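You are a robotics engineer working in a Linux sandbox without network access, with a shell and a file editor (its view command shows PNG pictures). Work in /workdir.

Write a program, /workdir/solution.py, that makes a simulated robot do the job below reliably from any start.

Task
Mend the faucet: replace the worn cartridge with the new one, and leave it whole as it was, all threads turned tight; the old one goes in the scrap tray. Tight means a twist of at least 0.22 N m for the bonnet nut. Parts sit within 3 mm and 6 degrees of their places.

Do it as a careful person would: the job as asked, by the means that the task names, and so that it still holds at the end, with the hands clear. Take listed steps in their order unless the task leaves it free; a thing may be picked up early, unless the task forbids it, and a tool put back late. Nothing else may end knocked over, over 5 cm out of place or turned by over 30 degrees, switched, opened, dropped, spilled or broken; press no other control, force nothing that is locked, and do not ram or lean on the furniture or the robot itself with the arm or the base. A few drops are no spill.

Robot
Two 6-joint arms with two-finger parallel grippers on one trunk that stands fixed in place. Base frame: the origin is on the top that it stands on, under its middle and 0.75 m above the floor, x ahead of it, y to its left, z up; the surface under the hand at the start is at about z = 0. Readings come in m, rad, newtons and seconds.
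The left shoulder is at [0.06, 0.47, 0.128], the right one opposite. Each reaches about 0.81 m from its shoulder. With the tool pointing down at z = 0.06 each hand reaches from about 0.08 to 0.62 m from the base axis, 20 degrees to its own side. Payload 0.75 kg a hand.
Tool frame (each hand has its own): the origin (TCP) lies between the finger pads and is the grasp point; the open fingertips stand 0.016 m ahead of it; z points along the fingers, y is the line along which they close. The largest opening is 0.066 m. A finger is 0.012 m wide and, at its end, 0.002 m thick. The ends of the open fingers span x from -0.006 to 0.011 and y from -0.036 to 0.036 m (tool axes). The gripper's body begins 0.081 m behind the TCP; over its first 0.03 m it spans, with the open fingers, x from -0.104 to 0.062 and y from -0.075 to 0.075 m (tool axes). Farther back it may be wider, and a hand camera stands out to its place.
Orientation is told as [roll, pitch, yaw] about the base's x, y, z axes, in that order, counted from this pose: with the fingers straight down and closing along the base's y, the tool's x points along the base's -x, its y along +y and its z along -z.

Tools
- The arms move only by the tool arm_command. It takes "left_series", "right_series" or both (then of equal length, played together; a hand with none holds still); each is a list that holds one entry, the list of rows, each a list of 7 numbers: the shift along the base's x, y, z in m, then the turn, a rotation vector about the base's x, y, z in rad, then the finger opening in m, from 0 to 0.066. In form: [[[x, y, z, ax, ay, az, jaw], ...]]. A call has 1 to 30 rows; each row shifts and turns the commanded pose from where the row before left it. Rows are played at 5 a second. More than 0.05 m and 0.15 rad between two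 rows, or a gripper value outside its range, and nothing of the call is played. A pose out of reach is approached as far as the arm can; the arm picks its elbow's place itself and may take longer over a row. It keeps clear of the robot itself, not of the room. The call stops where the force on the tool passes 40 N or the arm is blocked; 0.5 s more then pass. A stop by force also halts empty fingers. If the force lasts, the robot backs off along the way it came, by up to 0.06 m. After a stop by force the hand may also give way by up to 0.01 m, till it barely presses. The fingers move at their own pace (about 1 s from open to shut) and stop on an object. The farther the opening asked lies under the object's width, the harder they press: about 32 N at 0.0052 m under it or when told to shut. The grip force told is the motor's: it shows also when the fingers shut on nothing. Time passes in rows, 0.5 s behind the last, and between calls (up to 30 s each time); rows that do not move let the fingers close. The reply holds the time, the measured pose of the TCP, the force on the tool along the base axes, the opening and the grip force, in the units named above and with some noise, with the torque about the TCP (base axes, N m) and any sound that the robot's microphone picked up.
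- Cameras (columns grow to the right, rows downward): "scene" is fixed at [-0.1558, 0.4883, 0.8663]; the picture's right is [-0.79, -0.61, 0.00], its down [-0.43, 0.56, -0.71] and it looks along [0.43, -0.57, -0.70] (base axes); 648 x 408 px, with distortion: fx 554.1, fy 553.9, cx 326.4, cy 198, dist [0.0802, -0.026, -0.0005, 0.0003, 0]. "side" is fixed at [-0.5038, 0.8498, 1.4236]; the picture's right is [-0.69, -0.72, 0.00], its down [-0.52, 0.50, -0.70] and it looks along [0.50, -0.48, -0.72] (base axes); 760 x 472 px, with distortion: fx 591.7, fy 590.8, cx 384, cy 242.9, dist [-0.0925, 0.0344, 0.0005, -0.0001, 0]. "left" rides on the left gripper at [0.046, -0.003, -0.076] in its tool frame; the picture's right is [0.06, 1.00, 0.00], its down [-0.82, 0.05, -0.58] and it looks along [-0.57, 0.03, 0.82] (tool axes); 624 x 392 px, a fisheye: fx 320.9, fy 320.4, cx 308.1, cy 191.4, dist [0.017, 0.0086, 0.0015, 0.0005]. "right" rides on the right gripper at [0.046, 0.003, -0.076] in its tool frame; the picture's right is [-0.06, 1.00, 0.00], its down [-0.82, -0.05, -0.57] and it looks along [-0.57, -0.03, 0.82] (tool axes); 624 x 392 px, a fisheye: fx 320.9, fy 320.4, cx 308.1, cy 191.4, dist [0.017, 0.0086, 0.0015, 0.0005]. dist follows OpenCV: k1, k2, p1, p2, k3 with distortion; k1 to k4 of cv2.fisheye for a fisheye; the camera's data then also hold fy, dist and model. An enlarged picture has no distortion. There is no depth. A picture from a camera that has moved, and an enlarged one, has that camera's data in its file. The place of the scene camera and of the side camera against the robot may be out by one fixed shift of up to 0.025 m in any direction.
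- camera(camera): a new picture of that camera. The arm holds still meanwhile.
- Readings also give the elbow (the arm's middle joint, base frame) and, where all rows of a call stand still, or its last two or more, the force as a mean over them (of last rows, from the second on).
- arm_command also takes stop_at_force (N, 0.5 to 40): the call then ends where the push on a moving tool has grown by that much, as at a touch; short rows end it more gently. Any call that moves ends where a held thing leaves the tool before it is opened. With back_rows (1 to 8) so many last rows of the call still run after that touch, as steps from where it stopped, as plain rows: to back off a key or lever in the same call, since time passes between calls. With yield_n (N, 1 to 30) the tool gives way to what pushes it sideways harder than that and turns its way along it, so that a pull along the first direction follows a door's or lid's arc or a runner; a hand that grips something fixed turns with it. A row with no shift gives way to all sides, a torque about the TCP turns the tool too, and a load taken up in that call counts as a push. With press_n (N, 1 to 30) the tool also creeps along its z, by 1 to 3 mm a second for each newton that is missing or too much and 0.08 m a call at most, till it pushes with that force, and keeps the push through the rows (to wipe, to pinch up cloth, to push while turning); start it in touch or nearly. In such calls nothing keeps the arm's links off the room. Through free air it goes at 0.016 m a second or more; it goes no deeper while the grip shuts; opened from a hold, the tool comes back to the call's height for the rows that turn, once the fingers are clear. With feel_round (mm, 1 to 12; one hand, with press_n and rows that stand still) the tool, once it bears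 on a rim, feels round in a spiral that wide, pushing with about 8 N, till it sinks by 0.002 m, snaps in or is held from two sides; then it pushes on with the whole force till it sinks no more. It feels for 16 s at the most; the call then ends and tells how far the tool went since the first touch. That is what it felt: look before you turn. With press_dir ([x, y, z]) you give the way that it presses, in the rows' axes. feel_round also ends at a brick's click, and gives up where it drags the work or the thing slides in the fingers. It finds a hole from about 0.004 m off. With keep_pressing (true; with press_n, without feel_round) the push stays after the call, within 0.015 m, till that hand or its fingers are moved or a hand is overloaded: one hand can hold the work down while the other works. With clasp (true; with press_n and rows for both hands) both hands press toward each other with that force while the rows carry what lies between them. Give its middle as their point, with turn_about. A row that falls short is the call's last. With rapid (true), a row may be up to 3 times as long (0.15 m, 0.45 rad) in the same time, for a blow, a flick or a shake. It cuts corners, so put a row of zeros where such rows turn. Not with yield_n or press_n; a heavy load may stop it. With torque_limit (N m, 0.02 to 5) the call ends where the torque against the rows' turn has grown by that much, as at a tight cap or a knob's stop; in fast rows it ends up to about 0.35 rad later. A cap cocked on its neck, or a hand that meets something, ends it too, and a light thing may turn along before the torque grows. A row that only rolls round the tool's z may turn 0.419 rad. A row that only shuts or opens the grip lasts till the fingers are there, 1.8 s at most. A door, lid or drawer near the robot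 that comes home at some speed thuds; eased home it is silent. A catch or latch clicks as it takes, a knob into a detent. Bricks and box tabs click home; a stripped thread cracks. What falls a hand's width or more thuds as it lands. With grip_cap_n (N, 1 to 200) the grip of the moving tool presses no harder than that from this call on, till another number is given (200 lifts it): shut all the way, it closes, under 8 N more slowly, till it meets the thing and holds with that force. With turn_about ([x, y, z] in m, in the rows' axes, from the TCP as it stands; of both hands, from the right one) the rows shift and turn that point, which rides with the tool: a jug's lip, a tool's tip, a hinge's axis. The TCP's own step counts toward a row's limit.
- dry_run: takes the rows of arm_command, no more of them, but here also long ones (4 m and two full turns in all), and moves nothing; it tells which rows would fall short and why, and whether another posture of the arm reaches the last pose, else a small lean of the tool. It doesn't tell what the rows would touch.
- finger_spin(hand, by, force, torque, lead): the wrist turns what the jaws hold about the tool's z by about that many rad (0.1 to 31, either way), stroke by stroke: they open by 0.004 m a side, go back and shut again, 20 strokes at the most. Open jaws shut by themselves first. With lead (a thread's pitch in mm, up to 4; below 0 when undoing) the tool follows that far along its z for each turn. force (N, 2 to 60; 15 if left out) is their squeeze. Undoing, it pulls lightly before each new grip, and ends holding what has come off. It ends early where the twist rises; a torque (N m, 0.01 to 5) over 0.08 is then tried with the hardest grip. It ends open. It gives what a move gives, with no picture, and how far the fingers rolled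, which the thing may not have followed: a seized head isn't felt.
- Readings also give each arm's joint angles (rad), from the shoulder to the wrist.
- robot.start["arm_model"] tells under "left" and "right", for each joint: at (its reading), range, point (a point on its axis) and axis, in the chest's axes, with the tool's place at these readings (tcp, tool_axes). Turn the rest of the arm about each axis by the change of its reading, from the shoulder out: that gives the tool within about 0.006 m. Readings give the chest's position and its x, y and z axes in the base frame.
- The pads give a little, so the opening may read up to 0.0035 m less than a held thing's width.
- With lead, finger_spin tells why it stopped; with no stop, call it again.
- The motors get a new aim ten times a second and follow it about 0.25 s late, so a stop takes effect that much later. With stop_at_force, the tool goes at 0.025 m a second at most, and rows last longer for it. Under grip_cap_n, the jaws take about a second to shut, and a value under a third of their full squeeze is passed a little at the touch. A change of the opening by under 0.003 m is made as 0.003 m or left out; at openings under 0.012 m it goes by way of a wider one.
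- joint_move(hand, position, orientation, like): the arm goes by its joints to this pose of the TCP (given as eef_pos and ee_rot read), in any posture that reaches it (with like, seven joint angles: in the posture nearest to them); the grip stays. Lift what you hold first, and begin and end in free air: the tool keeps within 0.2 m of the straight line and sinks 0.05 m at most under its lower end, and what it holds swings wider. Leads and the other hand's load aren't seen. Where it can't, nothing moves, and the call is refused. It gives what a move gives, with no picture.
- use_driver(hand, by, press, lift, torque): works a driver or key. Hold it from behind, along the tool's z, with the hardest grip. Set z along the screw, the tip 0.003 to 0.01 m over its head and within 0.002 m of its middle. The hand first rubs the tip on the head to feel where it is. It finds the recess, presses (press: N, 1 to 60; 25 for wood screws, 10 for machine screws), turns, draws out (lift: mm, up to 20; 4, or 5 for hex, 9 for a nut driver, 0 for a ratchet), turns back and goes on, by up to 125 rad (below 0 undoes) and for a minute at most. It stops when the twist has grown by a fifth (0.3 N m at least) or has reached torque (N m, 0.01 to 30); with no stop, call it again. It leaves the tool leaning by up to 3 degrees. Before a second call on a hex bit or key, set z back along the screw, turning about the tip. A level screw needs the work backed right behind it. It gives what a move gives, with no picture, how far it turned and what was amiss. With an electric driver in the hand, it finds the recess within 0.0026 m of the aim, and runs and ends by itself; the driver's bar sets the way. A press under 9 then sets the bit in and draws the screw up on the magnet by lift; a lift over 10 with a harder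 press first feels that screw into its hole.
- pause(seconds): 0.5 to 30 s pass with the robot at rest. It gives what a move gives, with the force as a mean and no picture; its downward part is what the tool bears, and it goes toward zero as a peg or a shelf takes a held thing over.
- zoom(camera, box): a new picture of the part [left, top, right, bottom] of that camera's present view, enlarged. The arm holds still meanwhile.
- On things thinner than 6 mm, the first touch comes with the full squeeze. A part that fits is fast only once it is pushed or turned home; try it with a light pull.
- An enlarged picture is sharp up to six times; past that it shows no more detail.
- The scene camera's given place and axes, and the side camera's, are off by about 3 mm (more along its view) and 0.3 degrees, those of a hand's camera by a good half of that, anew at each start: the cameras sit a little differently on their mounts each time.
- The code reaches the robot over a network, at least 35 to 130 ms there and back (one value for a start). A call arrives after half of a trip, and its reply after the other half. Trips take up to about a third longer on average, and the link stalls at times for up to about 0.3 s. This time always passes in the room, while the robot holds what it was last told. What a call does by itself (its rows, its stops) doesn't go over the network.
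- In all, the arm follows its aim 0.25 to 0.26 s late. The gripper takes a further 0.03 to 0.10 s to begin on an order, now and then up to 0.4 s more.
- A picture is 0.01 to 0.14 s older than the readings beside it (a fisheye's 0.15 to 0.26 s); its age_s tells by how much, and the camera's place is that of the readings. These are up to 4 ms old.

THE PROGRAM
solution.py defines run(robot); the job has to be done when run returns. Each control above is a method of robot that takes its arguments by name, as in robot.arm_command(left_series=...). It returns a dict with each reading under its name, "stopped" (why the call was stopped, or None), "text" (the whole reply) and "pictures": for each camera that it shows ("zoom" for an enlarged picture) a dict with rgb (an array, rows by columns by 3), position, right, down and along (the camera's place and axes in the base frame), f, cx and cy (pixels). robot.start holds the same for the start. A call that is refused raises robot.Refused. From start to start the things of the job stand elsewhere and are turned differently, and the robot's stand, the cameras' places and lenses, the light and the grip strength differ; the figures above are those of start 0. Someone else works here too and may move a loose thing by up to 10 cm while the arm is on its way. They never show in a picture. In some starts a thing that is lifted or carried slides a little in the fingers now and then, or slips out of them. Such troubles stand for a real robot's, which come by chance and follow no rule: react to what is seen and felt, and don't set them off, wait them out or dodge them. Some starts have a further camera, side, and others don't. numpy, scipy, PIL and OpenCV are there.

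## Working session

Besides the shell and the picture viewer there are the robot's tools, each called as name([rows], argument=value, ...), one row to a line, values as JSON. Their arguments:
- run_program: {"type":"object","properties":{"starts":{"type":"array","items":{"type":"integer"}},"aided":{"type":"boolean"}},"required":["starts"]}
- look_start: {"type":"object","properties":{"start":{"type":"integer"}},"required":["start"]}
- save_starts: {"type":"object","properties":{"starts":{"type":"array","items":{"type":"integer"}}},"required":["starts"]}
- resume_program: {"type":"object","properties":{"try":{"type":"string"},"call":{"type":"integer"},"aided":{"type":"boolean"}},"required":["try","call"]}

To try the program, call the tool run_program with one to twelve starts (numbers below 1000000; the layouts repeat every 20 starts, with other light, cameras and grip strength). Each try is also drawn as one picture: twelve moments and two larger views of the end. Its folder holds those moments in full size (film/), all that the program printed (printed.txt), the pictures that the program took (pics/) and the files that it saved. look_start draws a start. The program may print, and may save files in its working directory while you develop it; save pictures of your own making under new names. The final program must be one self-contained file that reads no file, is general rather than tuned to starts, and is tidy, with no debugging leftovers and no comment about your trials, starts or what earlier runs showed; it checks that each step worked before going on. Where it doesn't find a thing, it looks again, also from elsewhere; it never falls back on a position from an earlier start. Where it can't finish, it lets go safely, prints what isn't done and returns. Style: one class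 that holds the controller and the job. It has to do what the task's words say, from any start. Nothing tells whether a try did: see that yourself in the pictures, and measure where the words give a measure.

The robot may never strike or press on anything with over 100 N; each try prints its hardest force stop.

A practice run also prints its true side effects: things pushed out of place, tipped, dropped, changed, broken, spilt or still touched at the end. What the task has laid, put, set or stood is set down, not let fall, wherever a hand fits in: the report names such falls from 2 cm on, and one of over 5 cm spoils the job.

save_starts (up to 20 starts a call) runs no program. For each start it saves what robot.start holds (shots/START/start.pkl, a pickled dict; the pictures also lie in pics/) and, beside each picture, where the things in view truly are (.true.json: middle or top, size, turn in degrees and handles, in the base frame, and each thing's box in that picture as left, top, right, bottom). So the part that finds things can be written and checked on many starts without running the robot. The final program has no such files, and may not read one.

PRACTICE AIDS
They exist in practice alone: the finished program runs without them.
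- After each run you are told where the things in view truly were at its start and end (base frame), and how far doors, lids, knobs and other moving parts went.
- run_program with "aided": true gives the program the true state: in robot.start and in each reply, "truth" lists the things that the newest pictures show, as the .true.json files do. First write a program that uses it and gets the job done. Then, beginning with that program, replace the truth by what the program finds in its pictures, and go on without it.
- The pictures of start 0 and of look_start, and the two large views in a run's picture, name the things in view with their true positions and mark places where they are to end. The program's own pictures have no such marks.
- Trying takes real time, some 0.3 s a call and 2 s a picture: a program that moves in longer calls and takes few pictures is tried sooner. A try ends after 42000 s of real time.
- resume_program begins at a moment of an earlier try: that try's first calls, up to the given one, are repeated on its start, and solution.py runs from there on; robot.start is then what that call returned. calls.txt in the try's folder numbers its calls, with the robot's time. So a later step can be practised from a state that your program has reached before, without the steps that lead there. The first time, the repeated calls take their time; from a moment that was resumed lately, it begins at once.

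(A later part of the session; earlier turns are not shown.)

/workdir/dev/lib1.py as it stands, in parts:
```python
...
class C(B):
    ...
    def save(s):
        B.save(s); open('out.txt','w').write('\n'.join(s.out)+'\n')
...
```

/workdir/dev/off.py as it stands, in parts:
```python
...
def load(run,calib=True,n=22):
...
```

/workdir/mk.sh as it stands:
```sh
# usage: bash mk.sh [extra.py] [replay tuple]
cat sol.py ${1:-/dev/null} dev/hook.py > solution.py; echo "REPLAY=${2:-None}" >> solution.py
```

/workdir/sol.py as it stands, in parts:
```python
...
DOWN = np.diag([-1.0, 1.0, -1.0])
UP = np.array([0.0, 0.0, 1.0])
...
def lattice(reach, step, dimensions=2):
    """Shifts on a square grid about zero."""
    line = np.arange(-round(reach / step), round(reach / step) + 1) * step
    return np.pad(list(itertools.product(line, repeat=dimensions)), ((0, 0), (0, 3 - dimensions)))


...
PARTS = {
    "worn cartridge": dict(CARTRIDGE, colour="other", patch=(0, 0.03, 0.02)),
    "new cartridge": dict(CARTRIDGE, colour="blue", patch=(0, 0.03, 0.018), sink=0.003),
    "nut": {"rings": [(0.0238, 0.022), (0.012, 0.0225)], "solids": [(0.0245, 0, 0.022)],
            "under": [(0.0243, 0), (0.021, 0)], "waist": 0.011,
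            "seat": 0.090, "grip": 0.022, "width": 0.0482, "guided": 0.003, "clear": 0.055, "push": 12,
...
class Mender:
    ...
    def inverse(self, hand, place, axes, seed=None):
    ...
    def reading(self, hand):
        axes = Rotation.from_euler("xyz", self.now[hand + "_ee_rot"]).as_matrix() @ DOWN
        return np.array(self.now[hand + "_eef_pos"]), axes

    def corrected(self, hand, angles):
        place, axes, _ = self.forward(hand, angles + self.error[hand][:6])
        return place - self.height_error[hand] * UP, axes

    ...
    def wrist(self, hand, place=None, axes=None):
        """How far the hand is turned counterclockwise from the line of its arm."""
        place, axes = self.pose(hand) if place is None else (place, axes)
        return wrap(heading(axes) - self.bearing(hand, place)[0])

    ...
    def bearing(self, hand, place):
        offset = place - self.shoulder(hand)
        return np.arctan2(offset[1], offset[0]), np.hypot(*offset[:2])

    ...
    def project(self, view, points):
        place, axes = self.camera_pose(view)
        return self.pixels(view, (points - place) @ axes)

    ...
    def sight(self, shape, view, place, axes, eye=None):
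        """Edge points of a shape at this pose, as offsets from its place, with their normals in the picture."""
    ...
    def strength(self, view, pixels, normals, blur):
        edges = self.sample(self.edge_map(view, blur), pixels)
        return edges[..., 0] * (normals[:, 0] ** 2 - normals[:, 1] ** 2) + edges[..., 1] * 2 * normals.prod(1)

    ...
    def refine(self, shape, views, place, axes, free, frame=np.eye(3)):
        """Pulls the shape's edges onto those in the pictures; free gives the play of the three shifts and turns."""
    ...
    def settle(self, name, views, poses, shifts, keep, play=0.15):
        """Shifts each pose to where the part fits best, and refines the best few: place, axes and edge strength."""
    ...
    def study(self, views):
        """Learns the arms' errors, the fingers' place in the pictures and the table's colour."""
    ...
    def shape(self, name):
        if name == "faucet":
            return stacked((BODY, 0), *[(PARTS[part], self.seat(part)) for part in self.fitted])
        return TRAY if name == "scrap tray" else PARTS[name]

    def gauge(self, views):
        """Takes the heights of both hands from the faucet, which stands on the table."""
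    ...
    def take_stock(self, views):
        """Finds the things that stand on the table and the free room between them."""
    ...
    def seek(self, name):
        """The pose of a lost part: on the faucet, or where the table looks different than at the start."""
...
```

```bash
cd /workdir && cat dev/hook.py; cat dev/replay.py; cat dev/cache.py; grep -n 'note(' sol.py | cut -c1-170; cat runs/030_start100/printed.txt | tail -20; awk '{print $4}' runs/030_start100/calls.txt | sort | uniq -c; tail -150 runs/030_start100/calls.txt | awk '{printf "%s:%s:%s ", $1,$2,substr($4,1,3)}'; ls runs/030_start100/pics | tail -30
```

```text
import pickle as _pk, sys as _sys, io as _io, traceback as _tb, os as _os
np.set_printoptions(precision=4,suppress=True,linewidth=200)
class _Rob:
    def __init__(s,robot,replay=None):
        s._r=robot; s.Refused=robot.Refused; s.old=[]
        if replay:
            s.old=_pk.load(open(f'/workdir/runs/{replay[0]}/log.pkl','rb'))[:replay[1]+1]
        s.start=s.old[0][2] if s.old else robot.start; s.log=[('start',{},s.start)]; s.m=None
    def __getattr__(s,name):
        def f(**k):
            i=len(s.log)
            if i<len(s.old):
                assert s.old[i][0]==name,f'replay differs at {i}: {s.old[i][0]} vs {name}'
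                r=s.old[i][2]
            else: r=getattr(s._r,name)(**k)
            s.log.append((name,k,r))
            if name!='camera' and name!='zoom' and s.m is not None:
                h=k.get('hand') or ('left' if 'left_series' in k else 'right'); o=s.m.now; s.m.now=r
                p,R=s.m.pose(h); s.m.now=o; fr=_sys._getframe(1); st=[]
                while fr and len(st)<4 and fr.f_code.co_name not in('work','run'): st.append(fr.f_code.co_name); fr=fr.f_back
                x=[t for t in r['text'].split('\n') if not t.startswith(('left','right','chest','time','stops so'))]
                s.trace.append(f"{i} {h[0]} {'<'.join(st[1:])} p={(p*1000).round(1)} z={np.degrees(R[:2,2]).round(1)} yaw={np.degrees(np.arctan2(-R[0,1],R[1,1])):.1f} F={r[h+'_ft_force']} Tz={r[h+'_wrist_torque'][2]} o={r[h+'_opening']} {x or ''}")
            elif s.m is not None:
                s.trace.append(f"{i} cam {k['camera']} "+' '.join(f"|{t['name'].split()[-1] if 'cart' not in t['name'] else t['name'].split()[0]} {[round(c*1000) for c in t['centre']]} {t['yaw']:.0f} {t['tilt']}" for t in r.get('truth',[]) if 'centre' in t and t['name'] in('spare faucet','new cartridge','worn cartridge','trim dome','mixer lever','bonnet nut')))
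            return r
        return f
def note(*a): _R.trace.append('    # '+' '.join(str(x) for x in a))
def run(robot):
    global _R
    _R=r=_Rob(robot,REPLAY); r.trace=[]
    m=(Dev if 'Dev' in globals() else Mender)(r); r.m=m
    try: m.work()
    except BaseException:
        x=_tb.format_exc().split('\n'); r.trace.append('    # '+'\n'.join(x)); print(len(r.log),x[-2][:150])
    finally:
        _pk.dump(r.log,open('log.pkl','wb')); open('out.txt','w').write('\n'.join(r.trace)+'\n')
"""offline replay of a run with the current sol.py + dev class; calls back after each look"""
import sys,pickle,os; sys.path.insert(0,'/workdir')
import numpy as np
def replay(run,on_look=None,upto=10**9,src=None,quiet=True):
    code=open(src or f'/workdir/runs/{run}/solution.py').read().split('import pickle as _pk')[0]
    G={'note':(lambda *a:0) if quiet else print}; exec(code,G)
    L=pickle.load(open(f'/workdir/runs/{run}/log.pkl','rb'))
    class End(BaseException): pass
    class R:
        start=L[0][2]; Refused=type('Refused',(Exception,),{}); i=0
        def __getattr__(s,n):
            def f(**k):
                s.i+=1
                if s.i>=len(L) or s.i>upto: raise End()
                assert L[s.i][0]==n,(s.i,n,L[s.i][0]); return L[s.i][2]
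            return f
    r=R(); m=G.get('Dev',G['Mender'])(r); m.G=G; look=m.look; m.log=L
    def lk(h):
        before=dict(m.held); v=look(h); v['i']=r.i; v['truth']={t['name']:t for t in L[r.i][2].get('truth',[]) if 'centre' in t}
        if on_look: on_look(m,v,before)
        return v
    m.look=lk
    try: m.work()
    except (End,KeyError): pass
    return m
"""cache the states at each first seek of a part, with the close views that followed"""
from replay import *
import copy
def strip(v): return {k:x for k,x in v.items() if k!='edges'}
for run in sys.argv[1:]:
    S=[]
    def cb(m,v,before):
        if not hasattr(m,'_s'):
            m._s=m.seek
            def seek(name):
                if S and S[-1]['name']==name and name!='lever': 
                    if 'cartridge' in name: raise KeyError
                T=[t for n,k,r in m.log[:v0[0]+1] for t in r.get('truth',[]) if name in t['name'] and 'centre' in t]
                S.append(dict(name=name,truth=T[-1],start=m.log[0][2],close=[],state={k:copy.deepcopy(getattr(m,k)) for k in('error','height_error','places','fitted','slack','room','clear','table_tone','now')},views=[strip(x) for x in m.views],first=[strip(x) for x in m.first_views]))
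                return m._s(name)
            m.seek=seek
        v0[0]=v['i']
        fr=sys._getframe(2).f_code.co_name
        if S and fr in('look_along','pick_up','hand_over'): S[-1]['close'].append(dict(strip(v),by=fr,held=copy.deepcopy(before),now=m.now))
    v0=[0]; replay(run,cb,upto=460 if run.endswith('024_start3') else 700)
    for i,s in enumerate(S): pickle.dump(s,open(f'/workdir/dev/cache/{run}_{i}.pkl','wb'))
336:            note("miss", (axes.T @ miss * 1000).round(1))
658:        note("spot", spot, fits[0][0], np.degrees(np.arccos(fits[0][1][2, 2])).round(), round(fits[0][2], 2))
719:            note("stock", name, found, round(yaw, 2), round(score, 2))
761:        note("park", name, round(margin[cell] * 1000))
781:        note("hold", name, ((axes.T @ (place - here) - offset) * 1000).round(1), np.degrees(rotvec(axes.T @ turn @ inner.T)).round(1), round(score, 2))
801:        note(name, (found * 1000).round(1), round(np.degrees(turn), 1), round(score, 2))
878:        note("set", (rest * 1000).round(1))
925:            note("left", ((self.pose(hand)[0] - goal) * 1000).round(1))
942:        note("home", ((self.pose(hand)[0] - goal) * 1000).round(1))
957:        note("pressed", ((self.pose(hand)[0] - cap) * 1000).round(1), self.force(hand), self.snapped)
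1084:                note("grip", hand, divmod(int(index), 24), round(_, 1), round(own[index], 1), round(np.degrees(lean[index])))
1097:        note("along", (axes.T @ (fits[0][0] - place) * 1000).round(1), np.degrees(rotvec(axes.T @ fits[0][1] @ turn.T @ axes)).round(1), round(fits[0][2], 2), round(
1104:        note("seize", width)
1257:        note("seated", name, ((found - seat) * 1000).round(1), round(np.degrees(wrap(heading(axes) - yaw)), 1), round(score, 2))
1317:        note(self.height_error)
1343:                note("TROUBLE", trouble, "" if isinstance(trouble, RuntimeError) else _tb.format_exc())
Trouble: the new cartridge slipped out of the fingers.
The nut is tight at 0.39 N m.
Trouble: the lever is not where it stood.
Trouble: the lever slipped out of the fingers.
Trouble: the lever could not be gripped.
Trouble: the lever could not be gripped.
Trouble: the lever could not be gripped.
Trouble: the lever could not be gripped.
Trouble: the lever could not be gripped.
Not done: fit the lever
    846 arm_command
    232 camera
929:1673.2:arm 930:1675.6:arm 931:1679.2:arm 932:1680.6:arm 933:1680.8:cam 934:1681.9:arm 935:1695.8:arm 936:1700.2:arm 937:1701.5:arm 938:1701.8:cam 939:1702.9:arm 940:1723.3:arm 941:1728.5:arm 942:1729.9:arm 943:1730.2:cam 944:1731.3:arm 945:1758.7:arm 946:1759.9:arm 947:1762.5:arm 948:1762.9:cam 949:1765.3:arm 950:1765.6:cam 951:1768.3:arm 952:1768.5:cam 953:1770.8:arm 954:1771.0:cam 955:1773.9:arm 956:1774.1:cam 957:1777.2:arm 958:1777.4:cam 959:1780.0:arm 960:1780.3:cam 961:1783.5:arm 962:1783.8:cam 963:1786.0:arm 964:1786.3:cam 965:1788.7:arm 966:1788.9:cam 967:1791.6:arm 968:1791.8:cam 969:1795.0:arm 970:1798.6:arm 971:1801.1:arm 972:1801.4:cam 973:1803.8:arm 974:1804.1:cam 975:1806.7:arm 976:1806.9:cam 977:1809.4:arm 978:1809.6:cam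 979:1812.3:arm 980:1812.5:cam 981:1815.6:arm 982:1815.8:cam 983:1818.5:arm 984:1818.7:cam 985:1821.9:arm 986:1822.2:cam 987:1824.4:arm 988:1824.7:cam 989:1827.1:arm 990:1827.4:cam 991:1830.0:arm 992:1830.3:cam 993:1833.5:arm 994:1836.8:arm 995:1867.8:arm 996:1872.5:arm 997:1874.5:arm 998:1874.7:cam 999:1876.4:arm 1000:1890.5:arm 1001:1891.8:arm 1002:1893.8:arm 1003:1894.0:cam 1004:1895.7:arm 1005:1915.1:arm 1006:1916.3:arm 1007:1918.2:arm 1008:1918.5:cam 1009:1920.2:arm 1010:1950.0:arm 1011:1951.1:arm 1012:1953.7:arm 1013:1954.0:cam 1014:1956.5:arm 1015:1956.8:cam 1016:1959.4:arm 1017:1959.7:cam 1018:1961.9:arm 1019:1962.2:cam 1020:1964.9:arm 1021:1965.2:cam 1022:1968.2:arm 1023:1968.5:cam 1024:1971.2:arm 1025:1971.4:cam 1026:1974.7:arm 1027:1975.0:cam 1028:1977.2:arm 1029:1977.5:cam 1030:1980.0:arm 1031:1980.2:cam 1032:1983.0:arm 1033:1983.2:cam 1034:1986.5:arm 1035:1990.1:arm 1036:1992.7:arm 1037:1993.0:cam 1038:1995.5:arm 1039:1995.8:cam 1040:1998.4:arm 1041:1998.6:cam 1042:2001.1:arm 1043:2001.4:cam 1044:2004.0:arm 1045:2004.2:cam 1046:2007.3:arm 1047:2007.6:cam 1048:2010.2:arm 1049:2010.5:cam 1050:2013.7:arm 1051:2014.0:cam 1052:2016.3:arm 1053:2016.5:cam 1054:2019.0:arm 1055:2019.4:cam 1056:2022.0:arm 1057:2022.3:cam 1058:2025.6:arm 1059:2028.9:arm 1060:2059.9:arm 1061:2062.5:arm 1062:2066.1:arm 1063:2067.5:arm 1064:2067.8:cam 1065:2068.8:arm 1066:2081.2:arm 1067:2084.1:arm 1068:2085.4:arm 1069:2085.7:cam 1070:2086.8:arm 1071:2104.0:arm 1072:2108.0:arm 1073:2110.5:arm 1074:2111.9:arm 1075:2112.2:cam 1076:2113.2:arm 1077:2135.1:arm 1078:2138.5:arm 959_left.json
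959_left.png
961_left.json
961_left.png
963_left.json
963_left.png
967_right.json
967_right.png
969_right.json
969_right.png
971_right.json
971_right.png
973_right.json
973_right.png
975_right.json
975_right.png
977_right.json
977_right.png
979_right.json
979_right.png
981_right.json
981_right.png
983_right.json
983_right.png
985_right.json
985_right.png
987_right.json
987_right.png
995_right.json
995_right.png
```

```bash
cd /workdir && ls runs/030_start100/pics/*.png | sed 's/.*\///' | sort -n | tail -125 | tr '\n' ' '; bash mk.sh; md5sum solution.py
```

```text
801_left.png 803_left.png 805_left.png 807_left.png 809_left.png 811_left.png 813_left.png 815_left.png 817_left.png 819_left.png 822_left.png 826_right.png 828_right.png 830_right.png 832_right.png 834_right.png 836_right.png 838_right.png 840_right.png 842_right.png 844_right.png 846_right.png 854_right.png 860_right.png 866_right.png 873_left.png 875_left.png 877_left.png 879_left.png 881_left.png 883_left.png 885_left.png 887_left.png 889_left.png 891_left.png 893_left.png 897_right.png 899_right.png 901_right.png 903_right.png 905_right.png 907_right.png 909_right.png 911_right.png 914_right.png 916_right.png 918_right.png 924_left.png 931_left.png 936_left.png 942_left.png 944_left.png 946_left.png 948_left.png 950_left.png 953_left.png 955_left.png 957_left.png 959_left.png 961_left.png 963_left.png 967_right.png 969_right.png 971_right.png 973_right.png 975_right.png 977_right.png 979_right.png 981_right.png 983_right.png 985_right.png 987_right.png 995_right.png 1000_right.png 1005_left.png 1011_left.png 1013_left.png 1015_left.png 1017_left.png 1019_left.png 1021_left.png 1023_left.png 1025_left.png 1027_left.png 1029_left.png 1031_left.png 1035_right.png 1037_right.png 1039_right.png 1041_right.png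 1043_right.png 1045_right.png 1047_right.png 1049_right.png 1051_right.png 1053_right.png 1055_right.png 1062_left.png 1067_left.png 1072_left.png 1077_left.png 1079_left.png 1081_left.png 1083_left.png 1085_left.png 1088_left.png 1090_left.png 1092_left.png 1094_left.png 1096_left.png 1098_left.png 1102_right.png 1104_right.png 1106_right.png 1108_right.png 1110_right.png 1112_right.png 1114_right.png 1116_right.png 1118_right.png 1120_right.png 1122_right.png 1129_right.png 1135_right.png 1141_right.png 96adfdf11932e6fde49948672755c9a6  solution.py
```

run_program(starts=[100], aided=true)

```text
start 100: the program ran to its end; ended at 943 s after 717 calls; force stops 0; side effects: none; picture: runs/031_start100/film.png
truly, at the start (base frame, m): spare faucet middle [0.339, -0.077, 0.05], turned -90.0 degrees; new cartridge middle [0.307, 0.145, 0.042], turned 156.0 degrees; trim dome middle [0.368, -0.077, 0.105], turned -90.0 degrees; mixer lever middle [0.342, -0.077, 0.144], turned -90.0 degrees; scrap tray top [0.368, -0.296, 0.004], turned -90.0 degrees; scrap tray middle [0.368, -0.296, 0.013], turned -90.0 degrees; parts tray middle [0.351, 0.206, 0.005], turned -94.0 degrees; faucet leaflet middle [0.566, -0.048, 0.133], turned -87.0 degrees
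truly, at the end (base frame, m): spare faucet middle [0.34, -0.082, 0.05], turned -93.0 degrees; new cartridge middle [0.369, -0.084, 0.104], turned 148.0 degrees; trim dome middle [0.37, -0.084, 0.105], turned -91.0 degrees; bonnet nut middle [0.369, -0.084, 0.102], turned 152.0 degrees; mixer lever middle [0.343, -0.084, 0.144], turned -89.0 degrees; worn cartridge middle [0.371, -0.298, 0.042], turned -119.0 degrees; scrap tray top [0.369, -0.296, 0.004], turned -90.0 degrees; orange t-shirt middle [0.436, 0.453, 0.036], its own corners (two of the hem, then the upper outer ends) [[0.44, 0.374, 0.005], [0.432, 0.446, 0.005], [0.534, 0.502, 0.005], [0.359, 0.398, 0.005]], the middle of its top edge [0.459, 0.537, 0.009], 21% lying open; washing tub middle [0.445, 0.45, 0.035], turned -90.0 degrees; scrap tray middle [0.369, -0.296, 0.013], turned -90.0 degrees; parts tray middle [0.351, 0.206, 0.005], turned -94.0 degrees
Trouble: the nut slipped out of the fingers.
The nut is tight at 0.39 N m.
```

```bash
cd /workdir && python - <<'E'
from PIL import Image, ImageDraw
import json,numpy as np
N="854_right 860_right 866_right 924_left 931_left 936_left 995_right 1000_right 1005_left 1062_left 1067_left 1072_left 1129_right 1135_right 1141_right".split()
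W=Image.new('RGB',(624*3,392*5))
for i,n in enumerate(N):
    im=Image.open(f'runs/030_start100/pics/{n}.png').convert('RGB'); ImageDraw.Draw(im).text((5,5),n,fill='yellow'); W.paste(im,(624*(i%3),392*(i//3)))
    j=json.load(open(f'runs/030_start100/pics/{n}.json')); print(n,np.round(j['position'],3),np.round(j['along'],2))
W.save('/tmp/a.png'); print(j.keys())
E
ls runs/030_start100/pics/*.png | sed 's/.*\///' | sort -n | head -115 | tail -60| tr '\n' ' '
```

```text
854_right [ 0.487 -0.166  0.29 ] [-0.54 -0.11 -0.84]
860_right [ 0.353 -0.194  0.3  ] [ 0.39  0.51 -0.76]
866_right [ 0.389 -0.213  0.318] [-0.29  0.41 -0.86]
924_left [0.15  0.014 0.155] [ 0.01 -0.56 -0.83]
931_left [ 0.142 -0.011  0.177] [-0.05  0.19 -0.98]
936_left [ 0.075 -0.034  0.156] [ 0.64  0.08 -0.76]
995_right [ 0.483 -0.168  0.292] [-0.51 -0.09 -0.86]
1000_right [ 0.309 -0.242  0.228] [ 0.86  0.48 -0.18]
1005_left [ 0.338 -0.034  0.226] [ 0.32 -0.93 -0.19]
1062_left [0.163 0.022 0.154] [-0.08 -0.57 -0.82]
1067_left [0.135 0.02  0.166] [ 0.09 -0.57 -0.82]
1072_left [0.136 0.02  0.16 ] [ 0.1  -0.56 -0.82]
1129_right [ 0.486 -0.165  0.292] [-0.55 -0.11 -0.83]
1135_right [ 0.358 -0.101  0.298] [ 0.29 -0.64 -0.71]
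1141_right [ 0.337 -0.195  0.283] [ 0.54  0.5  -0.67]
dict_keys(['position', 'right', 'down', 'along', 'f', 'cx', 'cy', 'fy', 'dist', 'model', 'age_s'])
399_left.png 402_left.png 404_left.png 408_right.png 410_right.png 412_right.png 414_right.png 416_right.png 419_right.png 421_right.png 423_right.png 425_right.png 427_right.png 429_right.png 436_left.png 453_left.png 456_left.png 477_left.png 481_left.png 496_left.png 549_left.png 554_right.png 567_right.png 593_right.png 604_right.png 618_right.png 629_right.png 643_right.png 668_right.png 671_right.png 684_right.png 716_right.png 719_right.png 729_left.png 731_left.png 733_left.png 735_left.png 737_left.png 739_left.png 741_left.png 743_left.png 746_left.png 748_left.png 750_left.png 754_right.png 756_right.png 758_right.png 760_right.png 762_right.png 764_right.png 766_right.png 768_right.png 770_right.png 772_right.png 774_right.png 780_right.png 801_left.png 803_left.png 805_left.png 807_left.png 
```

View /tmp/a.png

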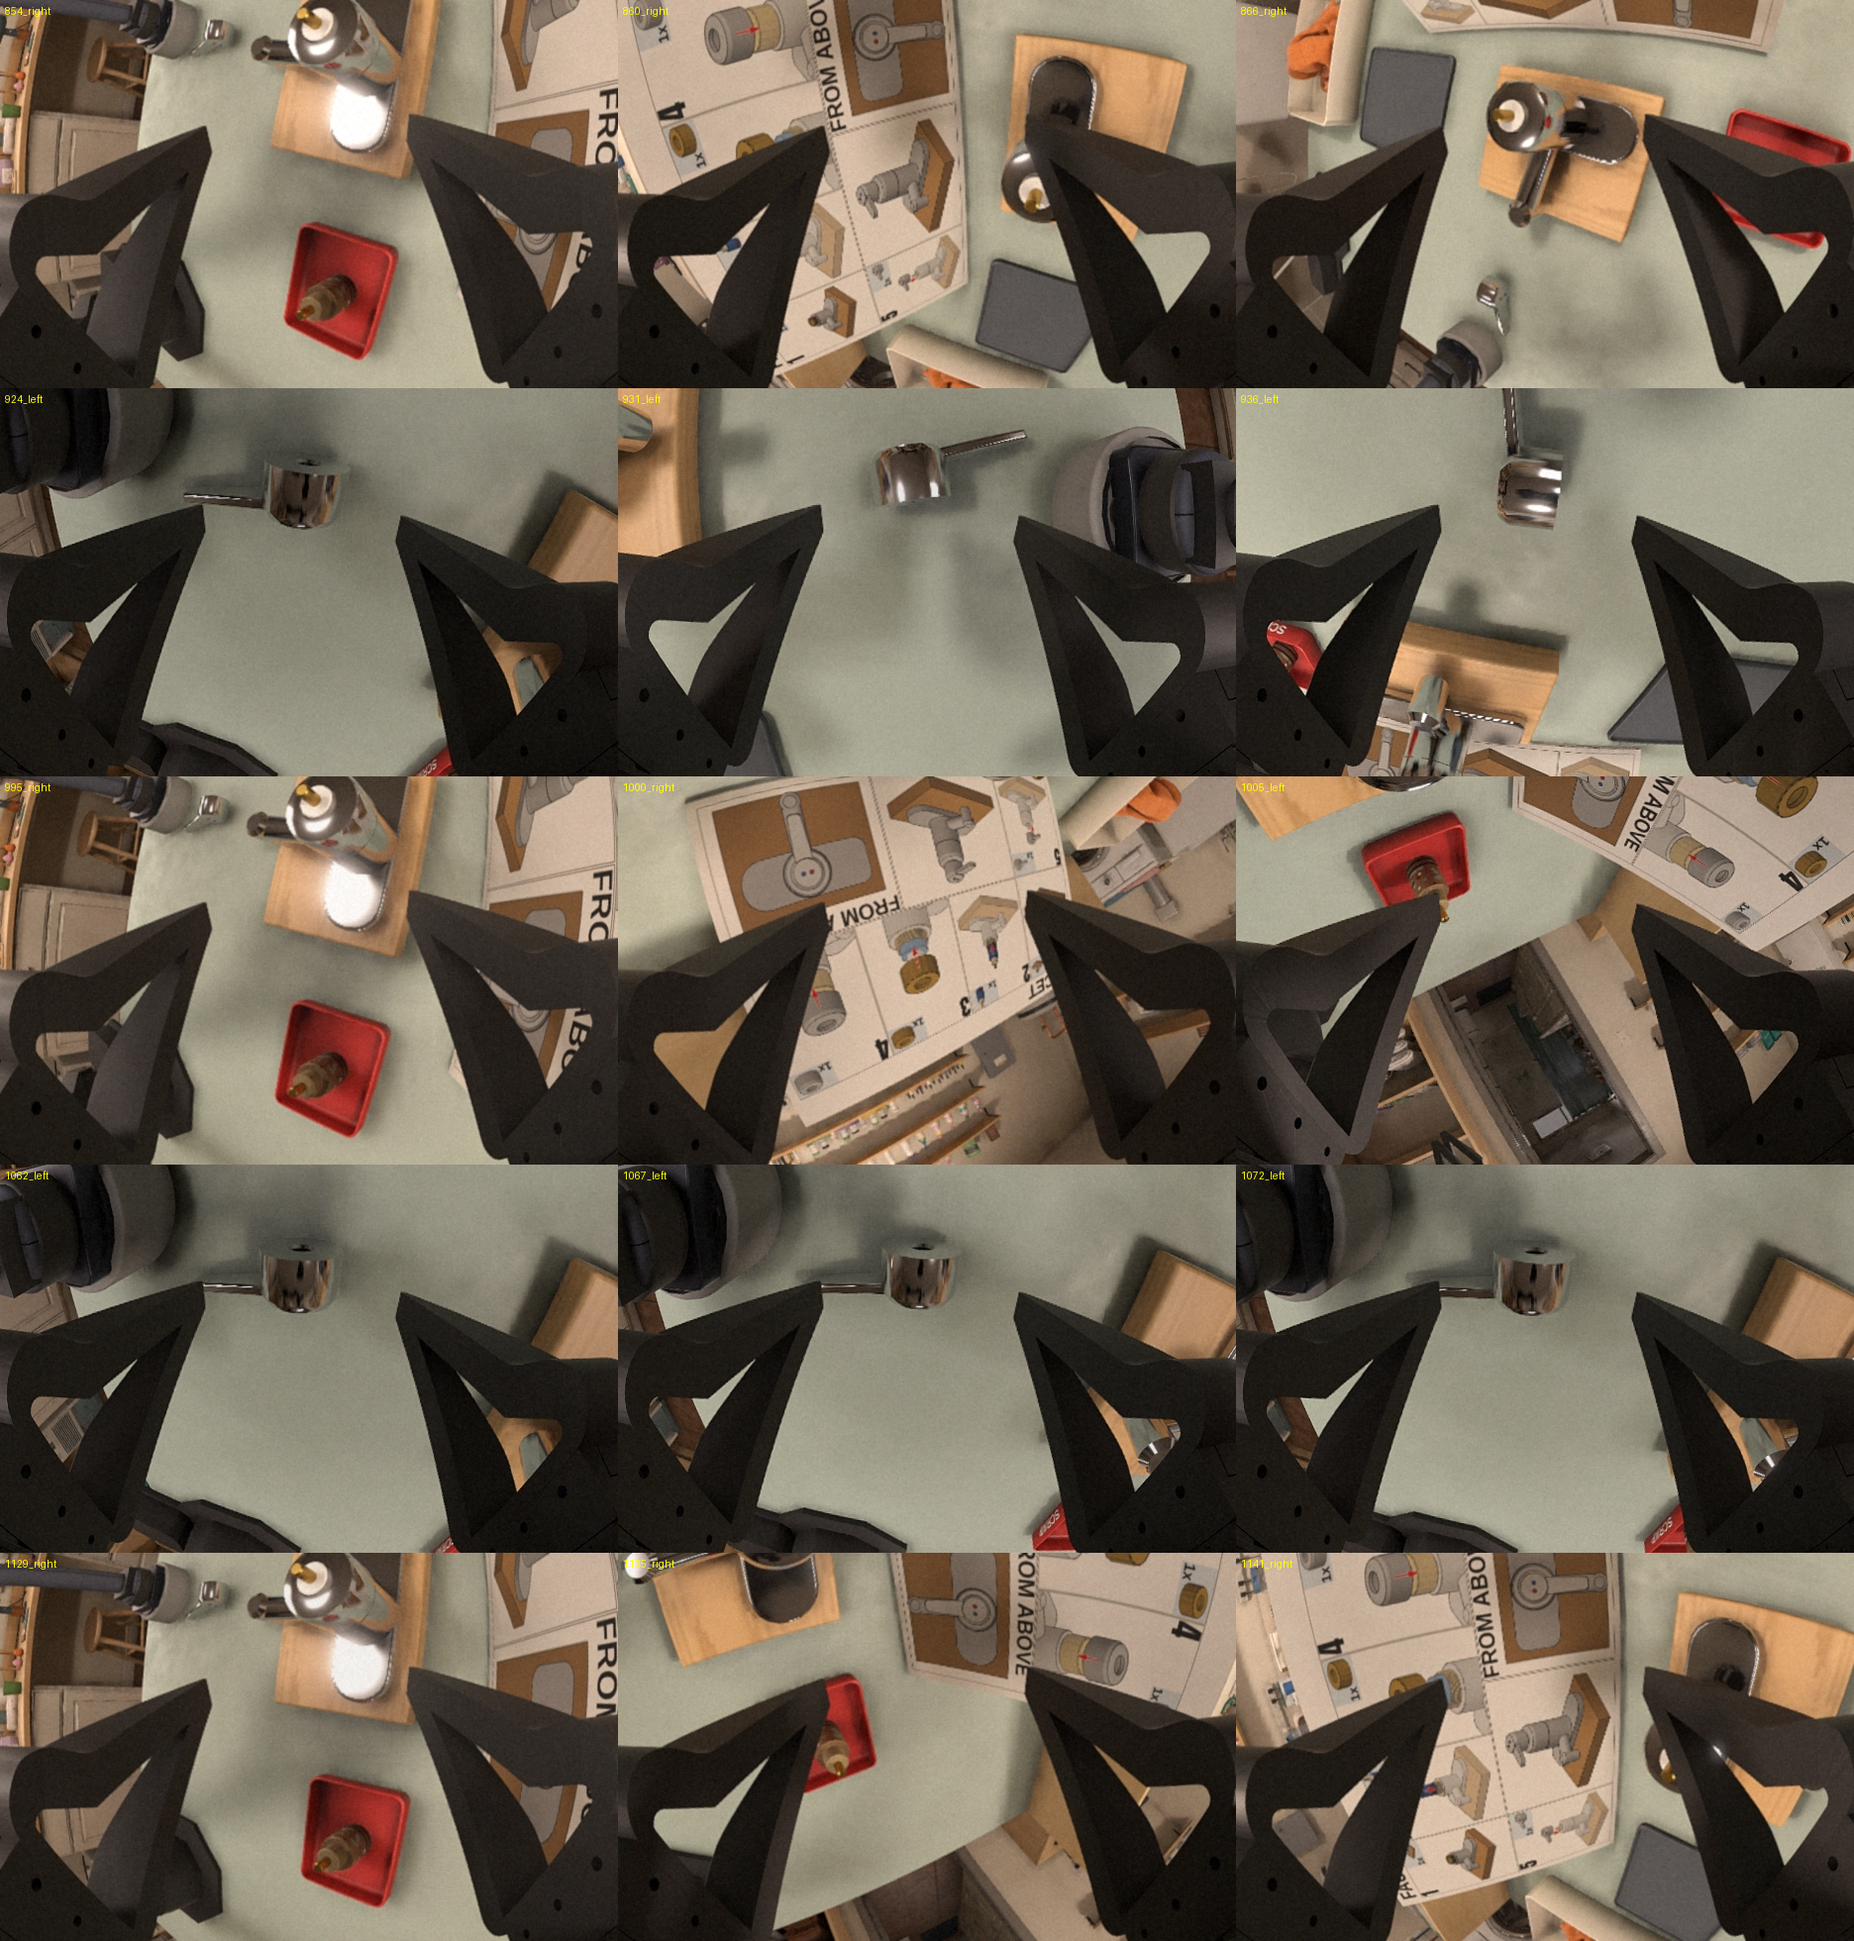

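```bash
cd /workdir && cat dev/c7.py; ls dev/cache; cat dev/c1.py; cat > dev/frompics.py <<'E'
"""views of an unaided run, rebuilt from its pictures"""
import sys,pickle,json,glob,os; sys.path.insert(0,'/workdir')
import numpy as np
from PIL import Image
np.set_printoptions(precision=4,suppress=True,linewidth=200)
def load(src='/workdir/sol.py',note=print):
    G={'note':note}; exec(open(src).read(),G); return G
def names(run):
    return sorted((os.path.basename(p)[:-4] for p in glob.glob(f'/workdir/runs/{run}/pics/*.png') if p.endswith(('left.png','right.png')) and not os.path.basename(p).startswith('000')),key=lambda n:int(n.split('_')[0]))
def mender(G,start):
    class R: pass
    r=R(); r.start=start; return G['Mender'](r)
def view(G,m,run,n):
    hand=n.split('_')[1]; j=json.load(open(f'/workdir/runs/{run}/pics/{n}.json')); Ro=G['Rotation']
    ax=lambda p:Ro.from_matrix(np.array([p[k] for k in('right','down','along')]).T).as_matrix()
    m.now=m.robot.start; p0,a0=m.reading(hand); s=m.robot.start['pictures'][hand]
    mount=(a0.T@(s['position']-p0),a0.T@ax(s))
    axes=ax(j)@mount[1].T; place=np.array(j['position'])-axes@mount[0]
    seed=[-G['SIDE'][hand]*m.bearing(hand,place)[0],.3,1.4,0,1.4,G['SIDE'][hand]*m.wrist(hand,place,axes)]
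    return dict(hand=hand,rgb=np.array(Image.open(f'/workdir/runs/{run}/pics/{n}.png').convert('RGB')),angles=m.inverse(hand,place,axes,seed),mount=mount,focus=np.array([j['f'],j['fy']]),centre=np.array([j['cx'],j['cy']]),dist=np.array(j['dist'],float),clear=m.clear.get(hand),n=n)
E
cat > dev/f1.py <<'E'
from frompics import *
import time
run='030_start100'; G=load(); start=pickle.load(open('/workdir/runs/031_start100/log.pkl','rb'))[0][2]
m=mender(G,start); N=names(run); print(N[:24])
V=[view(G,m,run,n) for n in N[:22]]; print(m.study(V)); m.gauge(V); m.take_stock(V); m.first_views=V
m.fitted=['new cartridge','nut','dome']; del m.places['new cartridge']; m.places['worn cartridge']=(np.array([.37,-.298,.004]),0); m.places['lever']=None
pickle.dump({k:getattr(m,k) for k in('error','height_error','places','fitted','slack','room','clear','table_tone','first_views')},open('/tmp/s100.pkl','wb'))
for a,b in((801,846),(873,918),(942,987)):
    S=[view(G,m,run,n) for n in N if a<=int(n.split('_')[0])<=b]; print('survey',a,len(S))
    m.take_stock(S); p,t=m.seek('lever'); print('=>',p,t[:,0],t[:,2])
E
cd dev && time python f1.py
```

```text
from c1 import *
sol.note=lambda *a: print('  ',*a) if a[0]!='spot' or a[-1]>.19 else 0
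m,S=state(sys.argv[1]); print(S['truth']['centre'],S['truth']['tilt']); t=time.time()
try:
    p,R=m.seek('lever'); print(round(time.time()-t)); cost,_=m.routes('lever',m.owner('lever')); m.first_grip('lever',p,R,cost)
except RuntimeError as e: print(e)
024_start0_0.pkl
024_start0_1.pkl
024_start0_2.pkl
024_start16_0.pkl
024_start16_1.pkl
024_start16_2.pkl
024_start3_0.pkl
024_start9_0.pkl
024_start9_1.pkl
024_start9_2.pkl
029_start74_0.pkl
029_start74_1.pkl
029_start74_2.pkl
029_start74_3.pkl
029_start74_4.pkl
029_start74_5.pkl
from off import *
import sol,glob
from scipy.spatial.transform import Rotation as Ro
def state(f):
    S=pickle.load(open(f,'rb')); m=Mender(Fake(S['start']))
    for k,v in S['state'].items(): setattr(m,k,v)
    m.views,m.first_views=S['views'],S['first']; return m,S
if __name__=='__main__':
    sol.note=lambda *a: print('   ',*a)
    for f in sys.argv[1:]:
        m,S=state(f); t=S['truth']; print(f,S['name'],{k:t[k] for k in t if k in('centre','tilt','yaw')}, 'faucet',m.places['faucet'][0]); t0=time.time()
        try: p,R=m.seek(S['name']); print(' ->',p+PARTS[S['name']]['waist']*R[:,2],np.degrees(np.arccos(R[2,2])).round(),round(time.time()-t0))
        except RuntimeError as e: print(e)
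['005_left', '007_left', '010_left', '012_left', '014_left', '017_left', '019_left', '022_left', '024_left', '026_left', '029_left', '034_right', '036_right', '039_right', '041_right', '043_right', '046_right', '048_right', '051_right', '053_right', '055_right', '058_right', '064_right', '090_right']
491
stock faucet [ 0.3688 -0.0759  0.0002] 0.01 0.36
stock scrap tray [ 0.3702 -0.2955 -0.0044] 0.0 0.47
stock new cartridge [0.3054 0.1452 0.0043] -0.0 0.52
survey 801 22
stock faucet [ 0.3707 -0.0818  0.0003] -0.04 0.4
stock scrap tray [ 0.37   -0.2956 -0.0045] 0.0 0.44
stock worn cartridge [ 0.372  -0.2973  0.0032] 0.0 0.39
spot [ 0.136 -0.028  0.   ] [ 0.1359 -0.0208  0.0115] 92.0 0.23
spot [0.3   0.148 0.   ] [0.2926 0.1566 0.0119] 75.0 0.13
spot [ 0.384 -0.172  0.   ] [ 0.337  -0.1747  0.0485] 94.0 0.18
spot [ 0.384  -0.172   0.0235] [ 0.3475 -0.1815  0.0383] 94.0 0.14
spot [ 0.3707 -0.0818  0.128 ] [ 0.3827 -0.0661  0.1343] 62.0 0.22
spot [ 0.3707 -0.0818  0.138 ] [ 0.3934 -0.134   0.1512] 31.0 0.24
spot [ 0.3707 -0.0818  0.152 ] [ 0.3735 -0.1304  0.1633] 29.0 0.23
=> [ 0.3934 -0.134   0.1512] [ 0.6018 -0.7286 -0.3272] [0.5196 0.046  0.8532]
survey 873 22
stock faucet [ 0.3707 -0.0815 -0.0001] -0.03 0.44
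stock scrap tray [ 0.3699 -0.2955 -0.0045] 0.0 0.45
stock worn cartridge [ 0.3721 -0.2973  0.0024] -0.0 0.38
spot [ 0.132 -0.028  0.   ] [ 0.1357 -0.0205  0.0121] 92.0 0.26
spot [0.3   0.148 0.   ] [0.2934 0.1534 0.0044] 107.0 0.0
spot [ 0.384 -0.172  0.   ] [ 0.3762 -0.1971  0.0131] 63.0 0.16
spot [ 0.384  -0.172   0.0235] [ 0.3617 -0.1264  0.0433] 91.0 0.18
spot [ 0.3707 -0.0815  0.128 ] [ 0.3799 -0.065   0.142 ] 68.0 0.24
spot [ 0.3707 -0.0815  0.138 ] [ 0.3942 -0.1334  0.1503] 33.0 0.24
spot [ 0.3707 -0.0815  0.152 ] [ 0.3777 -0.124   0.1599] 28.0 0.23
=> [ 0.1357 -0.0205  0.0121] [0.9912 0.1192 0.0569] [ 0.1211 -0.9922 -0.0309]
survey 942 22
stock faucet [ 0.3707 -0.0815 -0.0002] -0.03 0.44
stock scrap tray [ 0.3702 -0.2954 -0.0047] 0.0 0.45
stock worn cartridge [ 0.3721 -0.2971  0.0022] -0.0 0.38
spot [ 0.132 -0.032  0.   ] [ 0.1379 -0.0166  0.0174] 91.0 0.25
spot [0.3   0.148 0.   ] [0.2911 0.153  0.0093] 78.0 0.12
spot [ 0.384 -0.172  0.   ] [ 0.3385 -0.1754  0.0495] 96.0 0.16
spot [ 0.384  -0.172   0.0235] [ 0.3687 -0.1316  0.0459] 90.0 0.15
spot [ 0.3707 -0.0815  0.128 ] [ 0.3791 -0.0652  0.1403] 62.0 0.2
spot [ 0.3707 -0.0815  0.138 ] [ 0.3936 -0.1343  0.1509] 30.0 0.28
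spot [ 0.3707 -0.0815  0.152 ] [ 0.3946 -0.1346  0.1503] 30.0 0.27
=> [ 0.3936 -0.1343  0.1509] [ 0.613  -0.7221 -0.3206] [0.495  0.0347 0.8682]
real	4m41.849s
user	4m43.614s
sys	0m1.090s
```

```bash
cd /workdir && cat > dev/f2.py <<'E'
from frompics import *
import cv2
run='030_start100'; G=load(); start=pickle.load(open('/workdir/runs/031_start100/log.pkl','rb'))[0][2]
m=mender(G,start); N=names(run); globals().update({k:G[k] for k in 'PARTS DOWN lattice rot unit UP'.split()})
for k,v in pickle.load(open('/tmp/s100.pkl','rb')).items(): setattr(m,k,v)
place=np.array([.1357,-.0205,.0121]); x=np.array([.9912,.1192,.0569]); z=np.array([.1211,-.9922,-.0309]); turn=G['Rotation'].from_matrix(np.c_[x,np.cross(z,x),z]).as_matrix()
C=[view(G,m,run,n) for n in '924_left 931_left 936_left 1062_left 1067_left 1072_left'.split()]
def draw(v,p,R,size=70,s=4):
    c=m.project(v,p+.012*R[:,2]-.015*R[:,0]).astype(int); x0,y0=max(c[0]-100,0),max(c[1]-size,0)
    im=cv2.resize(v['rgb'][y0:y0+2*size,x0:x0+200],None,fx=s,fy=s,interpolation=cv2.INTER_CUBIC)
    im=np.pad(im,((0,2*size*s-im.shape[0]),(0,200*s-im.shape[1]),(0,0)))
    pts,px,nr=m.sight(PARTS['lever'],v,p,R); st=m.strength(v,px[None],nr,.7)[0]
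    for q,k in zip(px,st): cv2.circle(im,tuple(((q-[x0,y0]+.5)*s).astype(int).tolist()),2,(0,255,0) if k>.2 else (255,0,0),-1)
    return im
if __name__=='__main__':
    T=[]
    for v in C:
        axes=m.corrected(v['hand'],v['angles'])[1]; fits=[]
        for way in (turn,turn@DOWN):
            origin=place+(turn-way)[:,2]*PARTS['lever']['waist']
            poses=[(origin+r*axes[:,2],way) for r in(-.005,0,.005)]
            fits.append(m.settle('lever',[v],poses,lattice(.012,.002)@axes.T,3,.04)[0])
        print(v['n'],fits[0][0],round(fits[0][2],2),round(fits[1][2],2))
    p,R,s=m.refine(PARTS['lever'],C,*fits[0][:2],[.004]*3+[.15]*3); p,R,s=m.refine(PARTS['lever'],C,p,R,[.004]*3+[.15]*3); print(p,R[:,0],R[:,2],s)
    T=[draw(v,p,R) for v in C]
    Image.fromarray(np.vstack([np.hstack(T[i:i+2]) for i in(0,2,4)])).save('/tmp/a.png')
E
cd dev && time python f2.py
```

```text
924_left [ 0.1367 -0.0191  0.0096] 0.17 0.12
931_left [ 0.1232 -0.0096  0.0146] 0.15 0.19
936_left [ 0.1255 -0.0116  0.011 ] 0.17 0.21
1062_left [ 0.1375 -0.0167  0.0174] 0.17 0.09
1067_left [ 0.1363 -0.0198  0.0087] 0.15 0.12
1072_left [ 0.1375 -0.018   0.0135] 0.19 0.12
[ 0.1371 -0.0183  0.014 ] [0.995  0.0794 0.0614] [ 0.0777 -0.9965  0.0297] 0.1921319662956457
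real	0m2.287s
user	0m2.185s
sys	0m0.258s
```

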